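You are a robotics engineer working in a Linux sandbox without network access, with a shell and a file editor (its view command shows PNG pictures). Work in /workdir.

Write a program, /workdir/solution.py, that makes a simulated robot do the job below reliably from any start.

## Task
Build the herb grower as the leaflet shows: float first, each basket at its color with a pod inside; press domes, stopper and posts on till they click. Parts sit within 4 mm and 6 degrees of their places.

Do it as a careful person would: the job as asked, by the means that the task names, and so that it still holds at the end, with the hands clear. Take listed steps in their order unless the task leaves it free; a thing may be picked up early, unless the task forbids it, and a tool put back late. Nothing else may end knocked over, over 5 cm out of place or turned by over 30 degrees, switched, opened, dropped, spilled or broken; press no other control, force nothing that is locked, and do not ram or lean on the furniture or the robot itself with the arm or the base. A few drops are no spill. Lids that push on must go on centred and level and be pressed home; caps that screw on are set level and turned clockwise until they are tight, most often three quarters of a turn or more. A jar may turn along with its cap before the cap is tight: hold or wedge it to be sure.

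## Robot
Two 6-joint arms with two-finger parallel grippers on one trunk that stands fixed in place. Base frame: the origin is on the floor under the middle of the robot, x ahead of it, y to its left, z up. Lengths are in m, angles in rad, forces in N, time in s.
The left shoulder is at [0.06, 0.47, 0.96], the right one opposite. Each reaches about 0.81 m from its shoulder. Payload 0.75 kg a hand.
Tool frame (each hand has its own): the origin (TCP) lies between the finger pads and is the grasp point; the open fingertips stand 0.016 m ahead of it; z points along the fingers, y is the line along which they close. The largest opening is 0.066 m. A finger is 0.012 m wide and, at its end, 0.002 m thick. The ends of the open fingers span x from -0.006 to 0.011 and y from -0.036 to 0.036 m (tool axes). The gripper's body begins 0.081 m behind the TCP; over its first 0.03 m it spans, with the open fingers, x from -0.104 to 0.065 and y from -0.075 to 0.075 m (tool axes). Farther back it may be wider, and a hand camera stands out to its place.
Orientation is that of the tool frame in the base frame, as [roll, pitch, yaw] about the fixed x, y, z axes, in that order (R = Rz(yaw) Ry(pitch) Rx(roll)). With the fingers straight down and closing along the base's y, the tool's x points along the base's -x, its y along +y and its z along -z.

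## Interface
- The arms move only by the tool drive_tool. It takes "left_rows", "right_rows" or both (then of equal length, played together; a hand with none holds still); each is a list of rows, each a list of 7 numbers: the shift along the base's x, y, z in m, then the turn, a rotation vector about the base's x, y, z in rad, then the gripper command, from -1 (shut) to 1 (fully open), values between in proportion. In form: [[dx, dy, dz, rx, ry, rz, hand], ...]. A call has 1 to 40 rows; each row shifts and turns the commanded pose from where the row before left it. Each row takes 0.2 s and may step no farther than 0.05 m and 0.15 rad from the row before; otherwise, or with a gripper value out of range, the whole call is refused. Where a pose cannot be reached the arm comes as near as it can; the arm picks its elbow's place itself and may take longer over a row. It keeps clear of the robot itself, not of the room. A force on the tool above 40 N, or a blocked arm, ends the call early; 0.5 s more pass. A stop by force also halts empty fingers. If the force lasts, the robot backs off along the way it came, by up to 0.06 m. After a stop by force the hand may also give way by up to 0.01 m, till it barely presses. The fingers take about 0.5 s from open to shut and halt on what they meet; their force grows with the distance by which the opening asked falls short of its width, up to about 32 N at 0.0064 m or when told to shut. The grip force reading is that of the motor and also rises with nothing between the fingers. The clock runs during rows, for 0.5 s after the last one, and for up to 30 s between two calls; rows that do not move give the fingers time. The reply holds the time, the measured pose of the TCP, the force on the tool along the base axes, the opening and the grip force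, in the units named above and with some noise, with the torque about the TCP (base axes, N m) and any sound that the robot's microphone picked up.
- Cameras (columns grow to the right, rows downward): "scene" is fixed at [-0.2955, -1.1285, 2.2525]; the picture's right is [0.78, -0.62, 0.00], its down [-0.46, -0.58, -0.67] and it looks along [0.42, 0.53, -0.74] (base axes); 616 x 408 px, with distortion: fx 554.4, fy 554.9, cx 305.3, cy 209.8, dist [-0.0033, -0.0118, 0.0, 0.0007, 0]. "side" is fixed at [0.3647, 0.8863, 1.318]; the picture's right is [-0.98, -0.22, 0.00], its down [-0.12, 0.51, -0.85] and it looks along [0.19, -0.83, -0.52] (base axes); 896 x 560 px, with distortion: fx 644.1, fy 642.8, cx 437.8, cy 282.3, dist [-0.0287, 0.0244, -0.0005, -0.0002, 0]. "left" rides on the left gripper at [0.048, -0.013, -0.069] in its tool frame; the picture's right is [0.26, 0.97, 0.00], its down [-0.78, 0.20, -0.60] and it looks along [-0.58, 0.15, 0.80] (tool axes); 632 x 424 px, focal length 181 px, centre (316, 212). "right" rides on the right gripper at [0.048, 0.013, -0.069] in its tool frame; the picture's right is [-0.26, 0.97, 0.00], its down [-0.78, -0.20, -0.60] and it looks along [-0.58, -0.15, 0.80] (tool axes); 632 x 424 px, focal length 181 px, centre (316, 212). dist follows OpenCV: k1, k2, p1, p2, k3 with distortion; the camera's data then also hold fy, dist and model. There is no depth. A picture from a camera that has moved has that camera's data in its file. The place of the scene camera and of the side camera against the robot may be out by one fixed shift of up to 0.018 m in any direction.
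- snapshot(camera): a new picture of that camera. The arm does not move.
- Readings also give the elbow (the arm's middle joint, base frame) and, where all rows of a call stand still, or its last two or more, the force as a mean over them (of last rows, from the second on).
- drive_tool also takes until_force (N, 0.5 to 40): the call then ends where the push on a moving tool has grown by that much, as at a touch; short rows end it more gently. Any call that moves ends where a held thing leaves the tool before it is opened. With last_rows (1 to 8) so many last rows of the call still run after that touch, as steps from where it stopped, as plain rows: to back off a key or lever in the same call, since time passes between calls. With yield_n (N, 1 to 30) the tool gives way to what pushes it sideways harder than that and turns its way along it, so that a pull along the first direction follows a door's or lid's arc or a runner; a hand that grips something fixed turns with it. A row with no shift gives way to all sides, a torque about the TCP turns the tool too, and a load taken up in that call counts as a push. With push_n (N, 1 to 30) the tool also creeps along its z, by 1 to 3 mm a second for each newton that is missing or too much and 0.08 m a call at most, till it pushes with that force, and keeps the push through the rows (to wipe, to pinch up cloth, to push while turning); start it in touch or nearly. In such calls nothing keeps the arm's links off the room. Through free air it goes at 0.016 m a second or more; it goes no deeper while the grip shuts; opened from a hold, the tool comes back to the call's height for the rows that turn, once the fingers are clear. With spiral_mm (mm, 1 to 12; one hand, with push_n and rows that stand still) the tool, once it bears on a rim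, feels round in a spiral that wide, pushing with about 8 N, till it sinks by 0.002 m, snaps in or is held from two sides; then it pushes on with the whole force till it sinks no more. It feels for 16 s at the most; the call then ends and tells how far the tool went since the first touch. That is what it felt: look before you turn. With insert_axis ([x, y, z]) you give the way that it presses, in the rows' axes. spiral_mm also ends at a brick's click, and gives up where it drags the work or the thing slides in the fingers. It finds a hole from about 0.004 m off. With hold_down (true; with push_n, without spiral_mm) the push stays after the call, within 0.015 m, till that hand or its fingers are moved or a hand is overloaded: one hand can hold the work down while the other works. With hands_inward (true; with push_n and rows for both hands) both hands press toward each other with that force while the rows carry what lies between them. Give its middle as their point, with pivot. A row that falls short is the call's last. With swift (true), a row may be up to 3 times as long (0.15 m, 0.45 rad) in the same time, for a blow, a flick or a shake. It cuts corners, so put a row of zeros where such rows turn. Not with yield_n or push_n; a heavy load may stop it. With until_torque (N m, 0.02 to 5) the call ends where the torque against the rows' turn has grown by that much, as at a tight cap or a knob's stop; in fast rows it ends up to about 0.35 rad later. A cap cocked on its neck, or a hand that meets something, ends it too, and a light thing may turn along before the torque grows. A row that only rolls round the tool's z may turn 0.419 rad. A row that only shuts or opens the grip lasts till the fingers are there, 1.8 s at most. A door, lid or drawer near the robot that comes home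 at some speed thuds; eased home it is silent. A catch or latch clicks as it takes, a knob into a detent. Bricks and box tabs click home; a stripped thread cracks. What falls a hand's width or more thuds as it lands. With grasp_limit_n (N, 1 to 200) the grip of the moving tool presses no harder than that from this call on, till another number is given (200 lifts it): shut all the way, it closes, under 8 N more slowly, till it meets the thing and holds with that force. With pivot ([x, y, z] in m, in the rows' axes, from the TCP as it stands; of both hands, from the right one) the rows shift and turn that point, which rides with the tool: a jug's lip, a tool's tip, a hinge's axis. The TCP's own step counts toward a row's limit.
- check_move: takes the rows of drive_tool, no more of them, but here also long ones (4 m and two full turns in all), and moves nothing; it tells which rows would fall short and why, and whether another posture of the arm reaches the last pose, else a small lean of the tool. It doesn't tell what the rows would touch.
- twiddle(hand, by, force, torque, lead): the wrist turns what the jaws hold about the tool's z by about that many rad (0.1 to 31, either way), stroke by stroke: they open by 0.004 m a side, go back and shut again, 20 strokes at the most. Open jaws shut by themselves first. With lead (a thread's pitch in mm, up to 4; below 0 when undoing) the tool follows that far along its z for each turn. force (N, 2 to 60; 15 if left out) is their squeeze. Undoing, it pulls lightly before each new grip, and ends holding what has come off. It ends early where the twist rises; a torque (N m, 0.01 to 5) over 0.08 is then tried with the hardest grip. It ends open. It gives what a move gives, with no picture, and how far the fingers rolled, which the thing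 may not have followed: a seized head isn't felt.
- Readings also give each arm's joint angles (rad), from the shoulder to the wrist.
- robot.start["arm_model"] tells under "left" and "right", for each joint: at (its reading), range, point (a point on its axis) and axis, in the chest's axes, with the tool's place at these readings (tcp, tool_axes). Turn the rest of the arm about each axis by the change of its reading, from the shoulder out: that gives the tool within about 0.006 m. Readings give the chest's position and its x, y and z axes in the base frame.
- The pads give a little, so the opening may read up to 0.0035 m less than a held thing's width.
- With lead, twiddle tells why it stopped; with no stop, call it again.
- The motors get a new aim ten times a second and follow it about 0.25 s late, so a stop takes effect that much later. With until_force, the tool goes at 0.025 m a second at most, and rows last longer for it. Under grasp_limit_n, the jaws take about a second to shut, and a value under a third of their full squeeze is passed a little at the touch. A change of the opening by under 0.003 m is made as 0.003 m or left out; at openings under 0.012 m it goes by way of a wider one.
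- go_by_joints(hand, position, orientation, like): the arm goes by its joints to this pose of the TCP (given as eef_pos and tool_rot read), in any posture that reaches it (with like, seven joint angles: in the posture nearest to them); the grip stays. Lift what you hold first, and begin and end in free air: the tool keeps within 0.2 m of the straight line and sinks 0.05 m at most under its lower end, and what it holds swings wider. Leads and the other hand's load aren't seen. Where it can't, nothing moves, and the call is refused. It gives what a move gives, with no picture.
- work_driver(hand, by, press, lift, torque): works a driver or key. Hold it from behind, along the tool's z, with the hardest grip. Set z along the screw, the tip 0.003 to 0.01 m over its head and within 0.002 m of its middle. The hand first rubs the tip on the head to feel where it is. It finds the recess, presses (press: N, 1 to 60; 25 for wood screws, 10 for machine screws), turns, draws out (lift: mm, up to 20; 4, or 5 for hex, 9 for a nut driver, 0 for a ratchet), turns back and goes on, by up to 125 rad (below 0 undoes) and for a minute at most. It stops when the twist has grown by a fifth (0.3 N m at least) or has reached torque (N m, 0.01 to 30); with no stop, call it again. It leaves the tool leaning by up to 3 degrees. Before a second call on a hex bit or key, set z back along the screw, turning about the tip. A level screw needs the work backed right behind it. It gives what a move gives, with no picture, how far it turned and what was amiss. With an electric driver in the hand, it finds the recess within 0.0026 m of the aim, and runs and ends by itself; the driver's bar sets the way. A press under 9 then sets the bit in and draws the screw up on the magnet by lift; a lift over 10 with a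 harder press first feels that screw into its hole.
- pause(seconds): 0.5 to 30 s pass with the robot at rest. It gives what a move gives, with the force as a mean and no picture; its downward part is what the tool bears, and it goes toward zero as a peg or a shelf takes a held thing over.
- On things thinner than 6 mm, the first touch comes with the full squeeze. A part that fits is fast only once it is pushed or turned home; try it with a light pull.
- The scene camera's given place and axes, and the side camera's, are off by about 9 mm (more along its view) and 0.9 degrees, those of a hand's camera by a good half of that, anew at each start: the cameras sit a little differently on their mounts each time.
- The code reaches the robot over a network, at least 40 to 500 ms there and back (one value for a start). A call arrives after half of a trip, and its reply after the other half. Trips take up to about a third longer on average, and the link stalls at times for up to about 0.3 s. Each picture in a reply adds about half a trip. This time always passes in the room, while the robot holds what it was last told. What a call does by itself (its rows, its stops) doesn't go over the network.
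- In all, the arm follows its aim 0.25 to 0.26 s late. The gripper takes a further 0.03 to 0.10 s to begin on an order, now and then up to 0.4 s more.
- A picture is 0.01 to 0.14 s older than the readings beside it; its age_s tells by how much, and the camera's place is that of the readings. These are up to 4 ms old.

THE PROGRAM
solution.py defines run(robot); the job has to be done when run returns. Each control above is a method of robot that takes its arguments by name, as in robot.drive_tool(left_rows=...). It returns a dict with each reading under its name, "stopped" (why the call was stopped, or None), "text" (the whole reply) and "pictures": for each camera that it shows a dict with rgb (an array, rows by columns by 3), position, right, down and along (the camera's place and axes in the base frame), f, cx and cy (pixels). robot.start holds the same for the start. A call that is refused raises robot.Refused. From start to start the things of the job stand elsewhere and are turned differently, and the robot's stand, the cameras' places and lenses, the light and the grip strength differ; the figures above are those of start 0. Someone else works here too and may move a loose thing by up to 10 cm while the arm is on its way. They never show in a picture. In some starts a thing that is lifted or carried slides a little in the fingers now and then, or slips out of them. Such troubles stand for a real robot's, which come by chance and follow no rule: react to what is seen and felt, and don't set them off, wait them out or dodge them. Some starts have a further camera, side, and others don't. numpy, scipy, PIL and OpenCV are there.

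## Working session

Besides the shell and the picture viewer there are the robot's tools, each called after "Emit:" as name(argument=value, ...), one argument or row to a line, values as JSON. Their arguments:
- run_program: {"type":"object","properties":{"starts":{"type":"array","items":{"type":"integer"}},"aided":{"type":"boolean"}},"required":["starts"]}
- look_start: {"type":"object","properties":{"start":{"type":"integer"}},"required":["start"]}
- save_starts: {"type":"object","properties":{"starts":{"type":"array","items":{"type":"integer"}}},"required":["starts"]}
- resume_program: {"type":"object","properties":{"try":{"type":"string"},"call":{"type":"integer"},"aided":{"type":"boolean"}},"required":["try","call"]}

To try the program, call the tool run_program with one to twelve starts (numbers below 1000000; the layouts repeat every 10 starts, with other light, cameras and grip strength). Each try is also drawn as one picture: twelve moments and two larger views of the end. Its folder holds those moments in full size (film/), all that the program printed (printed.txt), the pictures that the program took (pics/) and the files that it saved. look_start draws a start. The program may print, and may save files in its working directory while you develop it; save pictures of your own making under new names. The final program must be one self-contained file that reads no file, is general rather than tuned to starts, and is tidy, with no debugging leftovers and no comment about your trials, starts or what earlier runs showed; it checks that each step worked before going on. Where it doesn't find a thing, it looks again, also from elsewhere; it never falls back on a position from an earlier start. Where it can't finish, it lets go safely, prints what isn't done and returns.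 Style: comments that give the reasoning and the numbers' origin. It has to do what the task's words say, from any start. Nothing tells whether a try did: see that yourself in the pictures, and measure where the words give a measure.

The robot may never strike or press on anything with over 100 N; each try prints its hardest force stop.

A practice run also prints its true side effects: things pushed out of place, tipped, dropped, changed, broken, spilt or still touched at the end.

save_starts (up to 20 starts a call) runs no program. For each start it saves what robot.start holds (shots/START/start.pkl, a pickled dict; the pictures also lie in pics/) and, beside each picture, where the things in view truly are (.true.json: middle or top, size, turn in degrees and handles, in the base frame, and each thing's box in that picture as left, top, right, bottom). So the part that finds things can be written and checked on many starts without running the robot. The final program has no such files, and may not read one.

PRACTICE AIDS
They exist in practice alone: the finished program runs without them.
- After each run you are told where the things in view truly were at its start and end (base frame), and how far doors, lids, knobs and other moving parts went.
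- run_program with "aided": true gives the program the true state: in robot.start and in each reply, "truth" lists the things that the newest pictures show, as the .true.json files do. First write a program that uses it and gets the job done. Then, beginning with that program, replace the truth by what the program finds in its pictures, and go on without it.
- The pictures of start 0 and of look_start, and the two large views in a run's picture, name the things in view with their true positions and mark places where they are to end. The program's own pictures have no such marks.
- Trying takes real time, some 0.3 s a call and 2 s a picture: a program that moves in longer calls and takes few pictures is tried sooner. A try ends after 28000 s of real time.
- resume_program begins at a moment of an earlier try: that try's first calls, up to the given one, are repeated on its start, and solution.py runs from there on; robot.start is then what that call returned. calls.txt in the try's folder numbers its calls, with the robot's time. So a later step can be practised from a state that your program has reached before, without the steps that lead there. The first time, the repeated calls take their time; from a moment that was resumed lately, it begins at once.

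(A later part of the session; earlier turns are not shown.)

```bash
cd /workdir && wc -l src/*.py && cat src/i_hands.py
```

```text
   106 src/a_head.py
   253 src/b_arm.py
    50 src/c_parts.py
   202 src/c_shape.py
   123 src/c_view.py
   127 src/d_calib.py
    25 src/dev_log.py
   193 src/e_find.py
    35 src/e_fit.py
   123 src/f_room.py
   222 src/g_plan.py
   218 src/h_eyes.py
   271 src/i_hands.py
   207 src/j_job.py
  2155 total


# ---------------------------------------------------------------- handling

# Where a part is tried in turn, in mm beside the measured seat: along the camera's line of sight,
# where pictures tell least, and across it. Aim and move together scatter by about 1 mm.
ASIDE = [(0, 0), (0, 0), (1.5, 0), (-1.5, 0), (0, 1.5), (0, -1.5), (0, 0), (2.8, 0), (-2.8, 0),
         (1.4, 1.4), (-1.4, -1.4), (1.4, -1.4), (-1.4, 1.4)]
FIRM = np.arange(6, 40, 5)      # N; push fits take 5 to 45, and the robot stops itself at 40


class Seat:
    """Where a part belongs: a point (mm) of the things that bear it. On its way the part first meets them
    at the height depth; it is in if it stops less than slack above its place. A part that fingers cannot
    follow is let go above its place and slides the rest."""

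    def __init__(self, name, bases, point, depth, slack, clicks=False, slides=0):
        self.name, self.bases, self.point = name, bases, np.array(point) * MM
        self.depth, self.slack, self.clicks, self.slides = depth * MM, slack * MM, clicks, slides * MM

    @property
    def pose(self):
        points = [place(base.pose, self.point) for base in self.bases]
        along = points[-1] - points[0] if len(points) > 1 else self.bases[0].pose[:3, 0]
        return pose(np.mean(points, 0), turn(2, np.arctan2(along[1], along[0])))

    @property
    def release(self):
        return shifted(self.pose, self.slides * UP)

    def holds(self, thing):
        off = thing.middle - place(self.pose, thing.shape.middle)
        if norm(off) < 0.03: say('seated?', thing.name, off * 1000, lean_of(thing.pose) / DEG)  #dev
        return norm(off[:2]) < 5 * MM and -8 * MM < off[2] < self.slack * (1 if self.clicks else 0.7) and lean_of(thing.pose) < 8 * DEG


def squared(hold):
    """A round thing's pose in the tool frame after the pads have centred it and turned it square to them."""
    axis = hold[:3, 2]
    pinched = hold[:3, 3] + axis * ((PADS - hold[:3, 3]) @ axis)
    return pose(pinched * [1, 0, 1], spin(np.cross(axis, unit(axis * [1, 0, 1])))) @ pose(-pinched) @ hold


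def aim(arm, goal, near):
    """The tool's pose that puts the held thing at a goal; a round thing keeps the turn it has near there."""
    R = (near @ arm.hold)[:3, :3]
    if arm.held.shape.round:
        goal = pose(goal[:3, 3], spin(np.cross(R[:, 2], goal[:3, 2])) @ R)
    return goal @ inverse(arm.hold)


class Hands:
    def __init__(self, room, eyes):
        self.room, self.eyes = room, eyes

    def rise(self, arm, height=LIFT):
        """Straight up, as far as the arm reaches."""
        path = arm.line(shifted(arm.tool, height * UP))
        path = path[np.cumprod(arm.slack(path) > min(0, arm.slack(arm.q)) - 0.04) > 0]
        return arm.follow(path, pace=0.012, free=False) if len(path) else None

    def take(self, thing, move):
        """Checks from above that the thing is still there, goes down and shuts the fingers on it."""
        arm, grasp = move.arm, move.grasp
        self.eyes.use(arm)
        arm.grip = 2 * grasp.opening / FULL_OPENING - 1
        self.room.travel(arm, shifted(move.tool, LIFT * UP))
        planned, view, thing.views = thing.pose, arm.look(), []
        there = self.eyes.confirm(thing, [view], 2, 0.8)
        note('hover', view, [thing], self.room)  #dev
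        if there is False:
            raise Trouble(f"the {thing.name} is not where it was")
        move.tool = target = thing.pose @ inverse(planned) @ move.tool
        arm.settle(shifted(target, min(LIFT, (thing.shape.radius + thing.middle[2] + 0.018 - target[2, 3])) * UP))
        stop = arm.follow(arm.line(target), pace=0.01, free=False)
        # Near the end of its reach any call, the one that shuts the fingers too, may shift the hand by millimetres.
        for within in np.array([1.8, 2, 2.2, 2.5, 3, 3.5]) * MM:
            say('down', gap(arm.tool, target) * 1000, 'tilt', np.degrees(np.arccos(-target[2, 2])))  #dev
            if stop or norm(target[:3, 3] - arm.tcp) > 9 * MM:
                break
            if norm(target[:3, 3] - arm.tcp) < within:
                arm.shut(thing.shape.squeeze)
                say('shut', thing.name, arm.opening * 1000, (grasp.width or 0) * 1000, arm.reply[arm.name + '_grip_force'], gap(arm.tool, target) * 1000)  #dev
                # The pads give by up to 3.5 mm.
                wider = arm.opening - (grasp.width or min(arm.opening, 2 * thing.shape.box[1, 0]))
                if arm.opening < 2 * MM or wider < -5 * MM:
                    break
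                if wider > 3 * MM:          # the fingertips have caught a flange or shoulder just below
                    target = shifted(target, 2 * MM * UP)
                elif abs(target[2, 3] - arm.tcp[2]) < within + 1 * MM:
                    hold = inverse(arm.tool) @ thing.pose
                    return squared(hold) if thing.shape.round else hold
                arm.set_opening(grasp.opening)
            stop = arm.follow(arm.line(target), pace=0.004, free=False)
        arm.set_opening(grasp.opening)
        self.rise(arm)
        raise Trouble(f"the fingers did not close well on the {thing.name}")

    def pick(self, thing, move):
        arm = move.arm
        arm.hold = arm.first_hold = self.take(thing, move)
        arm.held, arm.took = thing, move
        self.rise(arm)
        self.look_at_hand(arm)

    def look_at_hand(self, arm):
        if arm.opening < 2 * MM:
            raise Trouble(f"the {arm.held.name} has slipped out")
        view = arm.look()
        self.eyes.in_hand(arm, view)
        note('held', view, [arm.held], self.room)  #dev
        return view

    def let_go(self, arm):
        arm.ease()
        thing, arm.held = arm.held, None
        arm.set_opening(max(arm.took.grasp.opening, arm.opening + 8 * MM))
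        self.rise(arm)
        return thing

    def drag(self, trough, move, goal):
        arm = move.arm
        hold = self.take(trough, move)
        arm.follow(arm.line(goal @ inverse(trough.pose) @ arm.tool), pace=0.006, free=False)
        dragged = arm.tool @ hold
        self.eyes.put(trough, pose([*dragged[:2, 3], trough.pose[2, 3]], turn(2, heading_of(dragged))))
        arm.set_opening(move.grasp.opening)
        self.rise(arm)

    def sink(self, arm, target, heights, short):
        """Lowers the tool to one height over the target after the other, till it stays behind: it has
        touched then, with about 0.7 N for each millimetre. short tells how high it still is."""
        for height in heights:
            stop = arm.follow(arm.line(shifted(target, height * UP)), pace=0.004, free=False)
            say('lower', height * 1000, short() * 1000, gap(target, arm.tool) * 1000, arm.reply[arm.name + '_wrist_force'])  #dev
            if stop or short() > height + (3.5 if height > 0 else 2) * MM:
                break

    def set_down(self, arm, tool, hold):
        """Puts the held thing where that tool pose and hold would have it, to be taken anew."""
        goal = tool @ hold
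        self.room.travel(arm, shifted(tool, (0.03 if arm.held.shape.round else LIFT) * UP))
        self.look_at_hand(arm)
        target = aim(arm, goal, tool)
        if arm.slack(arm.ik(target)) < -0.03:       # it has swung too far in the fingers to be righted here
            target = tool
        arm.settle(shifted(target, 0.022 * UP), tries=1)
        self.sink(arm, target, np.array([3, -2.5, -6, -10]) * MM, lambda: arm.tcp[2] - target[2, 3])
        say('set down', gap(target, arm.tool) * 1000, goal[:3, 3] * 1000)  #dev
        thing = self.let_go(arm)
        thing.pose = shifted(goal, (thing.pose[:3, 3] - goal[:3, 3]) * [1, 1, 0])
        view = arm.look()
        if self.eyes.confirm(thing, [view], 2.5, 1) and lean_of(goal) < 1 * DEG:
            thing.views = [view]
        note('set down', view, [thing], self.room)  #dev

    def put_back(self, arm):
        self.set_down(arm, arm.took.tool, inverse(arm.took.grasp.pose))

    def vantage(self, arm, tool, seat, earlier):
        """A pose near the seat from which the held thing and the fingers hide little of it, and which
        differs from the earlier ones."""
        shifts = np.array([r * turn(2, heading)[:, 0] + (seat.depth + height) * UP for r, height in (
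            (0.02, 0.02), (0.04, 0.02), (0.07, 0.03), (0.1, 0.06)) for heading in HEADINGS[::2]] + [(seat.depth + 0.02) * UP])
        T = shifted(tool, shifts)
        score = (100 * np.minimum(self.room.clearance(arm, arm.ik(T), arm.opening, loaded=True) - 0.01, 0)
                 + 100 * np.minimum(arm.slack(arm.ik(T)), 0) - 8 * norm(shifts[:, :2]))
        entry, near = seat.release[:3, 3] + seat.depth * UP, 0.02 if arm.held.shape.round else 0.15
        for k in np.flatnonzero(score > score.max() - 3):
            shown = sum((1 / (1 + (norm(self.room.in_sight(arm, T[k], base) - entry) / near) ** 4)).sum()
                        for base in (seat.bases if arm.held.shape is not LAMP else [self.eyes.anchor]))
            score[k] += np.log(1 + shown) - 0.4 * sum(norm(T[k, :3, 3] - view.tool[:3, 3]) < 0.02 for view in earlier)
        return T[score.argmax()]

    def line_up(self, arm, seat):
        """Measures the held thing and its seat in one picture, so that the camera's errors drop out."""
        view = self.look_at_hand(arm)
        self.eyes.follow_work([view])
        for base in seat.bases:
            if base is not self.eyes.anchor and arm.held.shape.round:
                self.eyes.confirm(base, [view], 1.2, 0.5)
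        note('line up', view, [arm.held, self.eyes.anchor] + seat.bases, self.room)  #dev
        return view

    def insert(self, move, seat):
        """Lowers the held part into its seat. If it lands on the rim, it is lifted and tried a little aside."""
        arm, tool, views = move.arm, move.tool, []
        thing, clicks = arm.held, arm.clicks
        for aside in ASIDE:
            self.room.travel(arm, self.vantage(arm, tool, seat, views))
            views.append(self.line_up(arm, seat))
            tool = aim(arm, seat.release, tool)
            across = unit(tool[:3, 1] * [1, 1, 0])
            target = shifted(tool, (aside[0] * np.cross(across, UP) + aside[1] * across) * MM)
            above = shifted(target, (seat.depth + 6 * MM) * UP)
            self.room.travel(arm, above)
            arm.settle(above, within=0.7 * MM)
            say('above', aside, gap(target, arm.tool) * 1000, 'tilt', np.degrees(np.arccos(-target[2, 2])))  #dev
            if self.lower(arm, target, seat) or arm.clicks > clicks:
                break
            self.rise(arm, max(5 * MM, above[2, 3] + 5 * MM - arm.tcp[2]))
        else:
            self.put_back(arm)
            raise Trouble(f"the {thing.name} does not go in")
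        self.let_go(arm)
        thing.clicked = arm.clicks > clicks
        thing.pose = shifted(seat.pose, (thing.pose[:3, 3] - seat.pose[:3, 3]) * [1, 1, 0] * thing.shape.round)
        if seat.clicks:
            self.room.work.append(thing)
        else:
            self.eyes.measure(thing, arm)

    def lower(self, arm, target, seat):
        """Whether the part went in."""
        shape, goal = arm.held.shape, target @ arm.hold
        # A long part that catches with one end tips, so both ends count.
        ends = np.array([[-1, 0, 0], [1, 0, 0]]) * shape.box[1, 0] * (not shape.round)

        def short():
            return (carry(arm.tool @ arm.hold, ends) - carry(goal, ends))[:, 2].max()

        first = seat.depth - 6 * MM
        heights = np.linspace(first, -3 * MM, int((first + 3 * MM) / (10 * MM)) + 2)
        self.sink(arm, target, [first, 0] if seat.slides else [*heights, -6 * MM], short)
        if not shape.round and short() < seat.slack:
            self.look_at_hand(arm)
        # Through the grip alone a part takes from 0.4 of the squeeze on; then the fingers just slide.
        if seat.clicks and short() < seat.slack + 2 * MM:
            self.bear(arm, arm.hold[:3, 3], np.arange(4.5, (0.8 if shape is POST else 0.45) * shape.squeeze, 4.5))
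        say('short', short() * 1000)  #dev
        return short() < seat.slack

    def bear(self, arm, at, forces):
        """Presses harder and harder till it clicks."""
        over, clicks = arm.tool, arm.clicks
        for force in forces:
            stop = arm.press(over, force, at)
            say('press', force, gap(over, arm.tool) * 1000, arm.reply[arm.name + '_wrist_force'], arm.opening * 1000)  #dev
            if stop or arm.clicks > clicks or norm(arm.tcp - over[:3, 3]) > 12 * MM:
                break
        arm.ease()

    def poke(self, thing, seat, move):
        """Presses with shut fingers on a part that sits in its seat but has not clicked."""
        arm, planned = move.arm, thing.pose
        self.eyes.use(arm)
        arm.grip = -1.0
        self.room.travel(arm, shifted(move.tool, 0.035 * UP))
        view = arm.look()
        self.eyes.follow_work([view])
        note('push', view, [thing, self.eyes.anchor], self.room)  #dev
        target = thing.pose @ inverse(planned) @ move.tool
        arm.settle(shifted(target, (seat.depth + 4 * MM) * UP))
        self.sink(arm, target, np.array([3, -3, -6]) * MM, lambda: arm.tcp[2] - target[2, 3])
        # Higher up it would be on the rim, and lower down the fingers have missed it.
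        if -4 * MM < arm.tcp[2] - target[2, 3] < seat.slack + 2 * MM:
            self.bear(arm, place(inverse(target) @ thing.pose, thing.shape.height * UP), FIRM)
        say('pushed', thing.name, gap(target, arm.tool) * 1000)  #dev
        self.rise(arm, 0.035)

    def drive_in(self, post, seat, move):
        """Takes a post that has not clicked by its top pin, sets it upright and presses on its shoulder."""
        arm = move.arm
        arm.hold = arm.first_hold = self.take(post, move)
        arm.held, arm.took = post, move
        upright = aim(arm, seat.pose, arm.tool)
        arm.follow(arm.line(shifted(upright, (arm.tcp[2] - upright[2, 3]) * UP)), pace=0.004, free=False)
        self.bear(arm, PADS, FIRM)
        say('pushed', post.name, gap(upright, arm.tool) * 1000)  #dev
        self.let_go(arm)
        post.pose = seat.pose
```

```bash
cd /workdir && cat src/j_job.py && cat src/dev_log.py
```

```text
# ---------------------------------------------------------------- the job

COLOURS = ("green", "purple", "yellow", "red")


class Job:
    def __init__(self, robot):
        self.arms = [Arm(robot, "left"), Arm(robot, "right")]
        self.room = Room()
        self.eyes, self.planner = Eyes(self.room, self.arms), Planner(self.room, self.arms)
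        self.hands = Hands(self.room, self.eyes)
        self.trough, self.deck = Thing("trough", TROUGH, ["white"]), Thing("deck", DECK, ["bamboo"])
        self.lamp, self.float = Thing("lamp bar", LAMP, ["white"]), Thing("float", FLOAT, ["cork", "orange"])
        self.stopper = Thing("stopper", STOPPER, ["blue"])
        self.baskets = [Thing(f"{colour} basket", BASKET, [colour]) for colour in COLOURS]
        self.pods = [Thing("pod", POD, ["peat"]) for _ in COLOURS]
        self.domes = [Thing("dome", DOME, ["clear"]) for _ in COLOURS]
        self.posts = [Thing("post", POST) for _ in SOCKETS]
        self.trays = [Thing("small tray", SMALL_TRAY, ["grey", "clear"]), Thing("large tray", LARGE_TRAY, ["grey", "clear", "bamboo"])]
        self.leaflet = Thing("leaflet", LEAFLET, ["white"])
        self.left_to_do, self.drags = ["everything"], 0

    def take_stock(self):
        """Calibrates the arms and finds all things, the large and plain ones first."""
        eyes, room, views = self.eyes, self.room, []
        for arm in self.arms:
            self.hands.rise(arm, max(1.04 - arm.tcp[2], 0.005))
        kinds = [[thing] for thing in (self.leaflet, self.trough, self.deck, self.lamp, *self.baskets, self.float, self.stopper)]
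        kinds += [self.pods, self.domes, self.trays[:1], self.trays[1:], self.posts]
        for _ in range(3):
            views += eyes.survey()
            calibrate(self.arms, views)
            for arm in self.arms:
                arm.white = white_of([view for view in views if view.arm is arm])
            for k, alike in enumerate(kinds):
                kinds[k] = alike and eyes.locate(alike, self.places_for(alike, views), views)
            if not any(kinds):
                break
        else:
            raise Trouble("these are nowhere to be seen: " + ", ".join(thing.name for alike in kinds for thing in alike))
        room.table, room.work = np.mean([tray.pose[2, 3] for tray in self.trays]), [self.trough]
        # The lamp bar looks the same either way round; it is taken to lie as the deck beside it does.
        if self.lamp.pose[:3, 0] @ self.deck.pose[:3, 0] < 0:
            self.lamp.pose = self.lamp.pose @ pose(R=turn(2, np.pi))
        order = eyes.label_colours(self.deck, views, COLOURS)
        self.baskets = [self.baskets[COLOURS.index(colour)] for colour in order]
        note('stock', views[-1], [], room)  #dev

    def places_for(self, alike, views):
        """The large tray is mostly covered and the posts have no colour, so what they are next to leads to them."""
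        shape, tray = alike[0].shape, self.trays[1]
        if shape is LEAFLET:
            return leaflet_guesses(views, self.room.table)
        if shape is POST:
            return [] if tray.pose is None else [tray.pose @ pose(np.array([*socket, 8]) * MM) for socket in SOCKETS]
        if shape is LARGE_TRAY:
            return [] if self.deck.pose is None else [self.deck.pose @ pose([0, -0.062, -0.020])]
        return self.eyes.candidates(alike[0], views, *WORK_PLACE, len(alike) + 2)

    def stages(self):
        """The leaflet's steps: for each seat the parts that fit it."""
        trough, deck = [self.trough], [self.deck]
        ears = [Seat("post", trough, (x, 0, EAR_TOP - POST_PIN), POST_PIN, 10, clicks=True) for x in (-EAR_X, EAR_X)]
        return [[(Seat("float", trough, (*STEM_HOLE, FLOOR), 34, 7), [self.float])],
                [(Seat("deck", trough, (0, 0, RIM), 28, 3.2), deck)],
                [(Seat(basket.name, deck, (*hole, PLATE - FLANGE), FLANGE, 6), [basket])
                 for basket, hole in zip(self.baskets, BASKET_HOLES)],
                [(Seat(f"pod in the {basket.name}", [basket], (0, 0, 3), 33, 7, slides=22), self.pods) for basket in self.baskets],
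                [(Seat(f"dome on the {basket.name}", [basket], (0, 0, COLLAR), 12, 7.5, clicks=True), self.domes)
                 for basket in self.baskets],
                [(Seat("stopper", deck, (*FILL_HOLE, PLATE - PLUG), PLUG, 5.5, clicks=True), [self.stopper])],
                [(ear, self.posts) for ear in ears],
                [(Seat("lamp bar", self.posts, (0, 0, POST_SHOULDER), 16.5, 5), [self.lamp])]]

    def nearest_arm(self, thing):
        return min(self.arms, key=lambda arm: norm(arm.shoulder - thing.middle) + 0.3 * norm(arm.tcp - thing.middle))

    def place_trough(self):
        """Drags the trough nearer if the deck, a post or the lamp bar would hardly reach it."""
        pin = EAR_TOP - POST_PIN
        loads = [(self.deck, (0, 0, RIM)), (self.lamp, (0, 0, pin + POST_SHOULDER))]
        loads += [(post, (x, 0, pin)) for post, x in zip(self.posts, (-EAR_X, EAR_X))]
        while not self.trough.views:
            self.eyes.inspect(self.trough, self.nearest_arm(self.trough))
            goal = self.planner.better_place(self.trough, [(thing, pose(np.array(point) * MM)) for thing, point in loads])
            if goal is not None and self.drags < 4:
                self.drags += 1
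                self.hands.drag(self.trough, self.planner.wall_pinch(self.trough, goal), goal)

    def recover(self):
        """After a mishap: notes what has left the hand."""
        for arm in self.arms:
            if arm.held:
                arm.ease()
                if arm.opening < 2 * MM:
                    thing, arm.held = arm.held, None
                    thing.pose = thing.shape.resting(thing.middle * [1, 1, 0] + self.room.table * UP)
                    self.hands.rise(arm, 0.03)

    def advance(self, thing, seat):
        """One step of the part's way to its seat."""
        holder = next((arm for arm in self.arms if arm.held is thing), None)
        anchor = self.eyes.anchor
        if holder and not anchor.views and not thing.shape.round:
            self.hands.put_back(holder)         # a long part hides too much to search with it in hand
        elif not anchor.views and anchor is self.trough and not holder:
            self.place_trough()
        elif not anchor.views:
            self.eyes.inspect(anchor, holder or self.nearest_arm(anchor))
        elif holder:
            try:
                move = self.planner.next_move(thing, seat.release)
            except Trouble:
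                self.hands.put_back(holder)
                raise
            say('place', thing.name, move.arm.name, move.last, move.cost)  #dev
            self.hands.insert(move, seat) if move.last else self.hands.set_down(holder, move.tool, holder.hold)
        elif not thing.views:
            self.eyes.inspect(thing, self.nearest_arm(thing))
        elif seat.holds(thing):
            self.room.work.append(thing)
        else:
            move = self.planner.pick(thing, seat.release)
            say('pick', thing.name, move.arm.name, move.cost)  #dev
            # A long part will hide its seat, so that is measured first.
            unseen = [base for base in seat.bases if move.last and not thing.shape.round and not base.seen_by(move.arm)]
            if unseen:
                (self.eyes.inspect if unseen[0] is anchor else self.eyes.measure)(unseen[0], move.arm)
            elif not thing.seen_by(move.arm):
                self.eyes.inspect(thing, move.arm)
            else:
                self.hands.pick(thing, move)

    def secure(self, thing, seat):
        """Presses on a part till it clicks. If it will not, pictures have to tell how it sits."""
        if not self.eyes.anchor.views:
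            self.eyes.inspect(self.eyes.anchor, self.nearest_arm(thing))
        move, clicks = self.planner.pushing(thing), [arm.clicks for arm in self.arms]
        if thing.shape is POST:
            self.eyes.measure(thing, move.arm)
            if thing.views:
                self.hands.drive_in(thing, seat, self.planner.pushing(thing))
        else:
            self.hands.poke(thing, seat, move)
        thing.clicked, thing.presses = clicks != [arm.clicks for arm in self.arms], thing.presses + 1
        if not thing.clicked:
            self.room.work.remove(thing)
            self.eyes.measure(thing, move.arm)
            if thing.presses < 3 or not (thing.views and seat.holds(thing)):
                raise Trouble(f"the {thing.name} does not click")
            print(f"The {seat.name} sits in its place, but no click was heard.")
            self.room.work.append(thing)

    def mount(self, thing, seat):
        steps = iter(range(60))
        for patience in reversed(range(6)):
            try:
                while thing not in self.room.work:
                    if next(steps, None) is None:
                        raise Trouble(f"the {thing.name} does not get to its place")
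                    self.advance(thing, seat)
                if seat.clicks and not thing.clicked:
                    self.secure(thing, seat)
                return
            except Trouble as trouble:
                say('TROUBLE', trouble)  #dev
                self.recover()
                if not patience:
                    raise

    def build(self):
        self.take_stock()
        stages = self.stages()
        stages = [stages[k] for k in globals().get('ONLY', range(8))]  #dev
        self.left_to_do = [seat.name for stage in stages for seat, _ in stage]
        for stage in stages:
            while stage:
                # Standing parts go first and near ones before far ones: that makes room round the others.
                seat, thing = min(((seat, thing) for seat, parts in stage for thing in parts if thing not in self.room.work),
                                  key=lambda pair: (lean_of(pair[1].pose) > 0.5) + norm(self.nearest_arm(pair[1]).shoulder - pair[1].middle))
                say('=====', seat.name)  #dev
                if thing.shape is LAMP and (self.posts[1].middle - self.posts[0].middle) @ self.trough.pose[:3, 0] < 0:
                    self.posts.reverse()
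                self.mount(thing, seat)
                stage[:] = [entry for entry in stage if entry[0] is not seat]
                self.left_to_do.remove(seat.name)

    def clear_away(self):
        for arm in sorted(self.arms, key=lambda arm: not arm.held):
            try:
                if arm.held:
                    self.hands.put_back(arm)
                self.eyes.park(arm)
            except Trouble as trouble:
                print(f"The {arm.name} hand stays where it is: {trouble}.")


def run(robot):
    robot = Log(robot)  #dev
    job = Job(robot)
    try:
        job.build()
    except Trouble as trouble:
        print(f"Stopped because {trouble}. Not done: {', '.join(job.left_to_do)}.")
    job.clear_away()


import pickle as _pickle, time as _time
np.set_printoptions(precision=1,suppress=True,linewidth=220)
_D={}
def say(*a):
    if 'out' not in _D: _D['out']=open('out.txt','w')
    print(f"{_D.get('t',0):.0f}",*[round(float(x),2) if isinstance(x,(float,np.floating)) else x for x in a],file=_D['out'],flush=True)
def note(tag,view,things,room):
    if 'notes' not in _D: _D['notes']=open('notes.pkl','wb')
    say(f'  [{_D["pics"]}]',tag)
    _pickle.dump(dict(tag=tag,pic=_D['pics'],t=_D['t'],errors=view.arm.errors,white=view.arm.white,read=view.read,things=[(t.name,t.pose) for t in things],room=[(t.name,t.pose) for t in room.things],table=room.table),_D['notes']); _D['notes'].flush()
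class Log:
    def __init__(s,robot):
        s.r=robot; s.start=robot.start; s.Refused=robot.Refused; s.f=open('log.pkl','wb'); s.n=0; s.put('start',{},robot.start); _D['pics']=-1
    def put(s,name,kw,r):
        r=dict(r); r['pictures']={c:{k:v for k,v in p.items() if k!='rgb'} for c,p in r.get('pictures',{}).items()}; r['wall']=_time.time(); r['cpu']=_time.process_time()
        _pickle.dump((name,kw,r),s.f); s.f.flush(); _D['t']=r.get('time_s',_D.get('t',0))
        if name=='snapshot': _D['pics']+=1
        extra=[l for l in r.get('text','').split('\n') if name not in('start','snapshot') and l and not l.startswith(('time_s','left_','right_','chest','left joints allow','right joints allow','stops so far'))]
        if extra: say('   !',s.n,' | '.join(extra)[:300])
    def __getattr__(s,name):
        def f(**kw):
            r=getattr(s.r,name)(**kw); s.n+=1; s.put(name,kw,r); return r
        return f
```

```bash
cd /workdir && cat src/h_eyes.py
```

```text
# ---------------------------------------------------------------- looking

# Tool poses that show the whole work place, 6 cm above the tallest part, and that turn the hand
# enough to calibrate the arm: x, y (m), heading and tilt (degrees).
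SURVEY = {"left": [(.50, .45, 0, 10), (.53, .47, -60, 5), (.57, .48, -110, 15), (.48, .37, -160, -15), (.56, .37, 65, 15),
                   (.51, .40, -20, 30), (.52, .29, -80, 25), (.45, .18, -35, 25), (.44, .13, 35, 10), (.50, .25, -130, 10)],
          "right": [(.49, -.31, 0, 10), (.55, -.33, 75, 15), (.52, -.25, 130, 5), (.45, -.30, 170, -20), (.55, -.35, 20, 35),
                    (.51, -.28, -50, 10), (.49, -.19, 40, 25), (.42, -.12, -15, 15), (.47, -.13, 105, 15), (.42, -.08, 55, 40)]}
SURVEY_HEIGHT = {"left": 1.0, "right": 0.98}
WORK_PLACE = (0.3, -0.6), (0.88, 0.76)
FOUND = 0.28                # a thing that is there scores about 0.5, a bare place at most 0.15
PADS = (TIP - 5 * UP) * MM  # where the fingertips bear on a thing, in the tool frame


def usual(thing):
    """The least share of its edges that a thing usually shows in a close picture; a dome's are faint."""
    return 0.5 if thing.shape.clear else 0.62


def levelled(thing):
    """The thing's pose without a lean that is too slight to be real."""
    if lean_of(thing.pose) > min(6 * DEG, 6 * MM / max(thing.shape.height, 1 * MM)) or thing.shape is LEAFLET:
        return thing.pose
    R = turn(2, heading_of(thing.pose))
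    return pose(thing.middle - R @ thing.shape.middle, R)


class Eyes:
    """Keeps the room's picture of the things true."""

    def __init__(self, room, arms):
        self.room, self.arms, self.surveys = room, arms, 0

    def park(self, arm):
        home = pose([0.28, 0.56 * arm.side, 1.08], tool_axes(0.3 * arm.side, 0))
        if norm(arm.tcp - home[:3, 3]) > 0.05:
            self.room.travel(arm, home)

    def use(self, arm):
        """Only one arm is over the table at a time."""
        for other in self.arms:
            if other is not arm:
                self.park(other)

    def survey(self):
        """Pictures of the whole work place; each survey looks from other sides than the one before."""
        views, swivel = [], (0, 25, -25)[self.surveys % 3]
        self.surveys += 1
        for arm in self.arms:
            self.use(arm)
            for x, y, heading, tilt in SURVEY[arm.name]:
                T = pose([x, y, SURVEY_HEIGHT[arm.name]], tool_axes((heading + swivel) * DEG, tilt * DEG))
                if arm.slack(arm.ik(T)) > 0 and self.room.clearance(arm, arm.ik(T), arm.opening, loaded=True) > 0.02:
                    self.room.travel(arm, T)
                    views.append(arm.look())
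        return views

    def locate(self, alike, poses, views):
        """Gives things of one kind the best of these poses, once fitted. Returns those that got none."""
        missing = list(alike)
        others = [thing for thing in self.room.things if thing not in alike]
        for score, edges, paint, trial in second_thoughts(alike[0], ranked(alike[0], poses, views, others), views, others):
            taken = any(norm(trial.middle - thing.middle) < 0.02 for thing in alike if thing not in missing)
            if missing and score > FOUND and not taken:
                thing = missing.pop(0)
                say('locate', thing.name, edges, paint, 'lean', lean_of(trial.pose) / DEG, trial.middle * 1000, '' if thing.pose is None else (trial.middle - thing.middle) * 1000)  #dev
                self.put(thing, levelled(trial))
            elif missing and not taken: say('  weak', trial.name, edges, paint, trial.middle * 1000)  #dev
        return missing

    def put(self, thing, T):
        """The trough, and once it is on the deck, stand for all that is mounted."""
        if thing in self.room.work and thing is self.anchor:
            self.room.move_work(thing.pose, T)
        thing.pose = T
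        if thing not in self.room.things:
            self.room.things.append(thing)

    @property
    def anchor(self):
        return next((thing for thing in self.room.work if thing.shape is DECK), self.room.work[0])

    def candidates(self, thing, views, low, high, places):
        """Poses that a thing's paint suggests: on the table or a tray, or on the deck once that is on."""
        room = self.room
        if thing.shape is POST:
            return tipped(thing.at(pose(thing.pose[:3, 3]))) if lean_of(thing.pose) < 30 * DEG else []
        mounted = thing.shape is DECK and thing in room.work
        poses = guesses(thing, views, room.table + mounted * (RIM * MM - DECK.rests[0][1]), low, high, places)
        if not thing.shape.round and thing.pose is not None:
            # A close look may not show which end is which, but no push turns a thing right round.
            return [T @ pose(R=turn(2, np.pi * (T[:3, 0] @ thing.pose[:3, 0] < 0))) for T in poses]
        if thing.shape.clear and room.work:
            thing = Thing(thing.name, thing.shape, thing.paints + ["grey"])
            poses += guesses(thing, views, room.table, low, high, places)
        if room.work and self.anchor.shape is DECK and thing.shape.round:
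            def over_deck(T):
                return (np.abs(place(inverse(self.anchor.pose) @ T, thing.shape.middle)[:2]) < DECK.box[1, :2]).all()

            poses = [T for T in poses if not over_deck(T)]
            if (np.abs(self.anchor.middle[:2] - np.add(low, high) / 2) < np.subtract(high, low) / 2 + 0.13).all():
                poses += filter(over_deck, guesses(thing, views, room.table + (RIM + 3) * MM, low, high, places))
        return poses

    def looks(self, arm, thing, distance, count):
        self.use(arm)
        views = []
        for _ in range(count):
            views.append(self.room.look_at(arm, thing, distance + 0.5 * thing.shape.radius, views))
        return views

    def inspect(self, thing, arm):
        """Finds out from two sides how a thing lies. If it has gone, it is looked for in the 10 cm
        around, then everywhere."""
        thing.views, work = [], self.room.work
        for reach, distance, count in ((0.02, 0.17, 2), (0.13, 0.27, 3), (None, 0, 0)):
            views = self.looks(arm, thing, distance, count) if reach else self.survey()
            if count == 2 and thing is not self.anchor and self.anchor.distance(thing.middle[None], 1)[0] < 0.04:
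                self.follow_work(views)
            spot = thing.middle[:2]
            area = (spot - reach - thing.shape.radius, spot + reach + thing.shape.radius) if reach else WORK_PLACE
            missing = self.locate([thing], [thing.pose] + self.candidates(thing, views, *area, 2), views)
            for view in views: note('inspect', view, [thing], self.room)  #dev
            if missing:
                continue
            if count != 2:
                views = self.looks(arm, thing, 0.17, 2)
                self.confirm(thing, views, 3, 3, 3 * (lean_of(thing.pose) > 0))
            thing.views = views
            for other in self.room.things:
                if other is not thing and other.shape.round and other not in work + [arm.held]:
                    if norm(other.middle - thing.middle) < 0.12:
                        self.confirm(other, views, 2.5, 2)
            return
        raise Trouble(f"the {thing.name} is nowhere to be seen")

    def measure(self, thing, arm):
        """Makes the pose of a part in its seat exact. If it is not there, it is left without views,
        to be searched for."""
        views = self.looks(arm, thing, 0.17, 2)
        self.follow_work(views)
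        if thing.shape is POST and not thing.clicked:
            self.locate([thing], self.candidates(thing, views, *WORK_PLACE, 1), views)
        there = self.confirm(thing, views, 0.8 if thing.shape is POST else 1.5, 2.5, 1.5) or 0
        thing.views = views if there > usual(thing) or thing.clicked else []
        for view in views: note('measure', view, [thing], self.room)  #dev

    def confirm(self, thing, views, shift, height, lean=None):
        """How well a thing shows where it was, as the share of its edges: 0 if it is not there, None if
        the pictures show too little of that place. If it is there, its pose is made exact. Shift, height
        (mm) and lean (degrees) say how far off it may be; unless told otherwise, a level thing stays level."""
        trial, views = thing.at(thing.pose), showing(thing, views)
        others = [other for other in self.room.things if other is not thing]
        if sum(len(view.edges(thing, others)[0]) for view in views) < (20 if thing.shape.round else 35):
            say('confirm', thing.name, 'hidden')  #dev
            return None
        lean = 2 * (lean_of(thing.pose) > 1 * DEG or thing.shape is POST) if lean is None else lean
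        edges = fit(trial, views, spread(trial, shift, height, lean, 2 if thing.shape.round else 1), others)
        paint = likeness(trial, views, others) if thing.shape.round and not thing.shape.clear else 1
        say('confirm', thing.name, edges, paint, (trial.middle - thing.middle) * 1000, gap(thing.pose, trial.pose)[3:] / DEG)  #dev
        if edges < usual(thing) - 0.12 or paint < 0.15:
            return 0
        self.put(thing, trial.pose)
        return edges

    def follow_work(self, views):
        """Keeps track of the trough and all that is on it. Past a long part so little of it shows
        that the fit could slide along the line of sight, so its height is then taken as known."""
        hidden = views[0].arm.held and not views[0].arm.held.shape.round
        if self.confirm(self.anchor, views, *((1.2, 0.3) if hidden else (2.5, 1.5))) == 0:
            self.anchor.views = []
            note('work gone', views[-1], [self.anchor], self.room)  #dev
            raise Trouble("the trough is not where it was")

    def in_hand(self, arm, view):
        """Measures how the held thing sits, and returns the share of its edges that fit. The pads fix
        it across; along them it may have slid or swung. One picture tells little of its distance or of
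        a short thing's swing, so the way it was taken counts till it has clearly changed."""
        thing, R, pads = arm.held, view.tool[:3, :3], place(view.tool, PADS)
        others, results = [other for other in self.room.things if other is not thing], []
        down = -UP - R[:, 1] * (R[:, 1] @ -UP)
        step = min(10 * MM / thing.shape.radius, 11 * DEG)
        swings = [k * step for k in sorted(range(-6, 7), key=abs) if abs(k) * step < 40 * DEG]
        slips = [(slide, turn(1, swing)) for slide in (0, 5 * MM, 10 * MM) for swing in swings]
        if thing.shape is DECK:                 # the pads have only its 8 mm edge, so it also tips endwise
            slips = [(0, turn(1, swing) @ turn(0, tip)) for swing in swings[:7] for tip in swings[:5]]
        loose = 1 if arm.took.grasp.width else 2.5
        swing = 2 * loose * min(1, thing.shape.radius / 0.05) ** 3
        for slide, slip in slips:
            trial = thing.at(shifted(view.tool @ pose(PADS, slip) @ pose(-PADS) @ arm.first_hold, slide * down))
            S = np.zeros((6, 7))
            S[:3, :3] = loose * R * [1 * MM, 0.5 * MM, 1 * MM]
            S[3:, 3:6] = R * np.array([loose, 3.5 if results else swing, loose]) * DEG
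            S[:3, 3:6], S[:3, 6] = np.cross(S[3:, 3:6].T, trial.pose[:3, 3] - pads).T, down * (2.5 if results else 1) * MM
            edges, paint = fit(trial, [view], S, others, shake=0.15 * MM), likeness(trial, [view], others)
            # By chance a wrong pose finds up to 0.15 more of its edges than a fair one; a real slip shows far more.
            margin = (0.18 if thing.shape.round else 0.06) * bool(results)
            results.append((edges + 0.2 * paint * (not thing.shape.clear) - margin, edges, paint, trial))
            if len(results) == 1 and edges > 0.82:
                break
        _, edges, paint, trial = best = max(results, key=lambda result: result[0])
        hold = inverse(view.tool) @ trial.pose
        say('in hand', thing.name, [r[3] for r in results].index(trial), edges, paint, 'first', results[0][1], results[0][2], (place(hold @ inverse(arm.first_hold), PADS) - PADS) * 1000, gap(arm.first_hold, hold)[3:] / DEG, 'w', arm.opening * 1000)  #dev
        if edges > (0.4 if best is results[0] else 0.6):
            arm.hold, thing.pose = hold, arm.tool @ hold
            if best is not results[0]:
                arm.first_hold = hold
        return edges

    def label_colours(self, deck, views, colours):
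        """The colours in the order of the deck's labels."""
        patch = np.array([(x, y, PLATE) for x in range(-20, 21, 4) for y in (-10, -8, 8, 10)])
        points = np.array([carry(deck.pose, (patch + [*label, 0]) * MM) for label in LABELS])
        share = {colour: votes(showing(deck, views)[:6], [colour], points).mean(1) for colour in colours}
        say('labels', {c: np.round(s * 100) for c, s in share.items()})  #dev
        return max(itertools.permutations(colours), key=lambda order: sum(share[c][k] for k, c in enumerate(order)))
```

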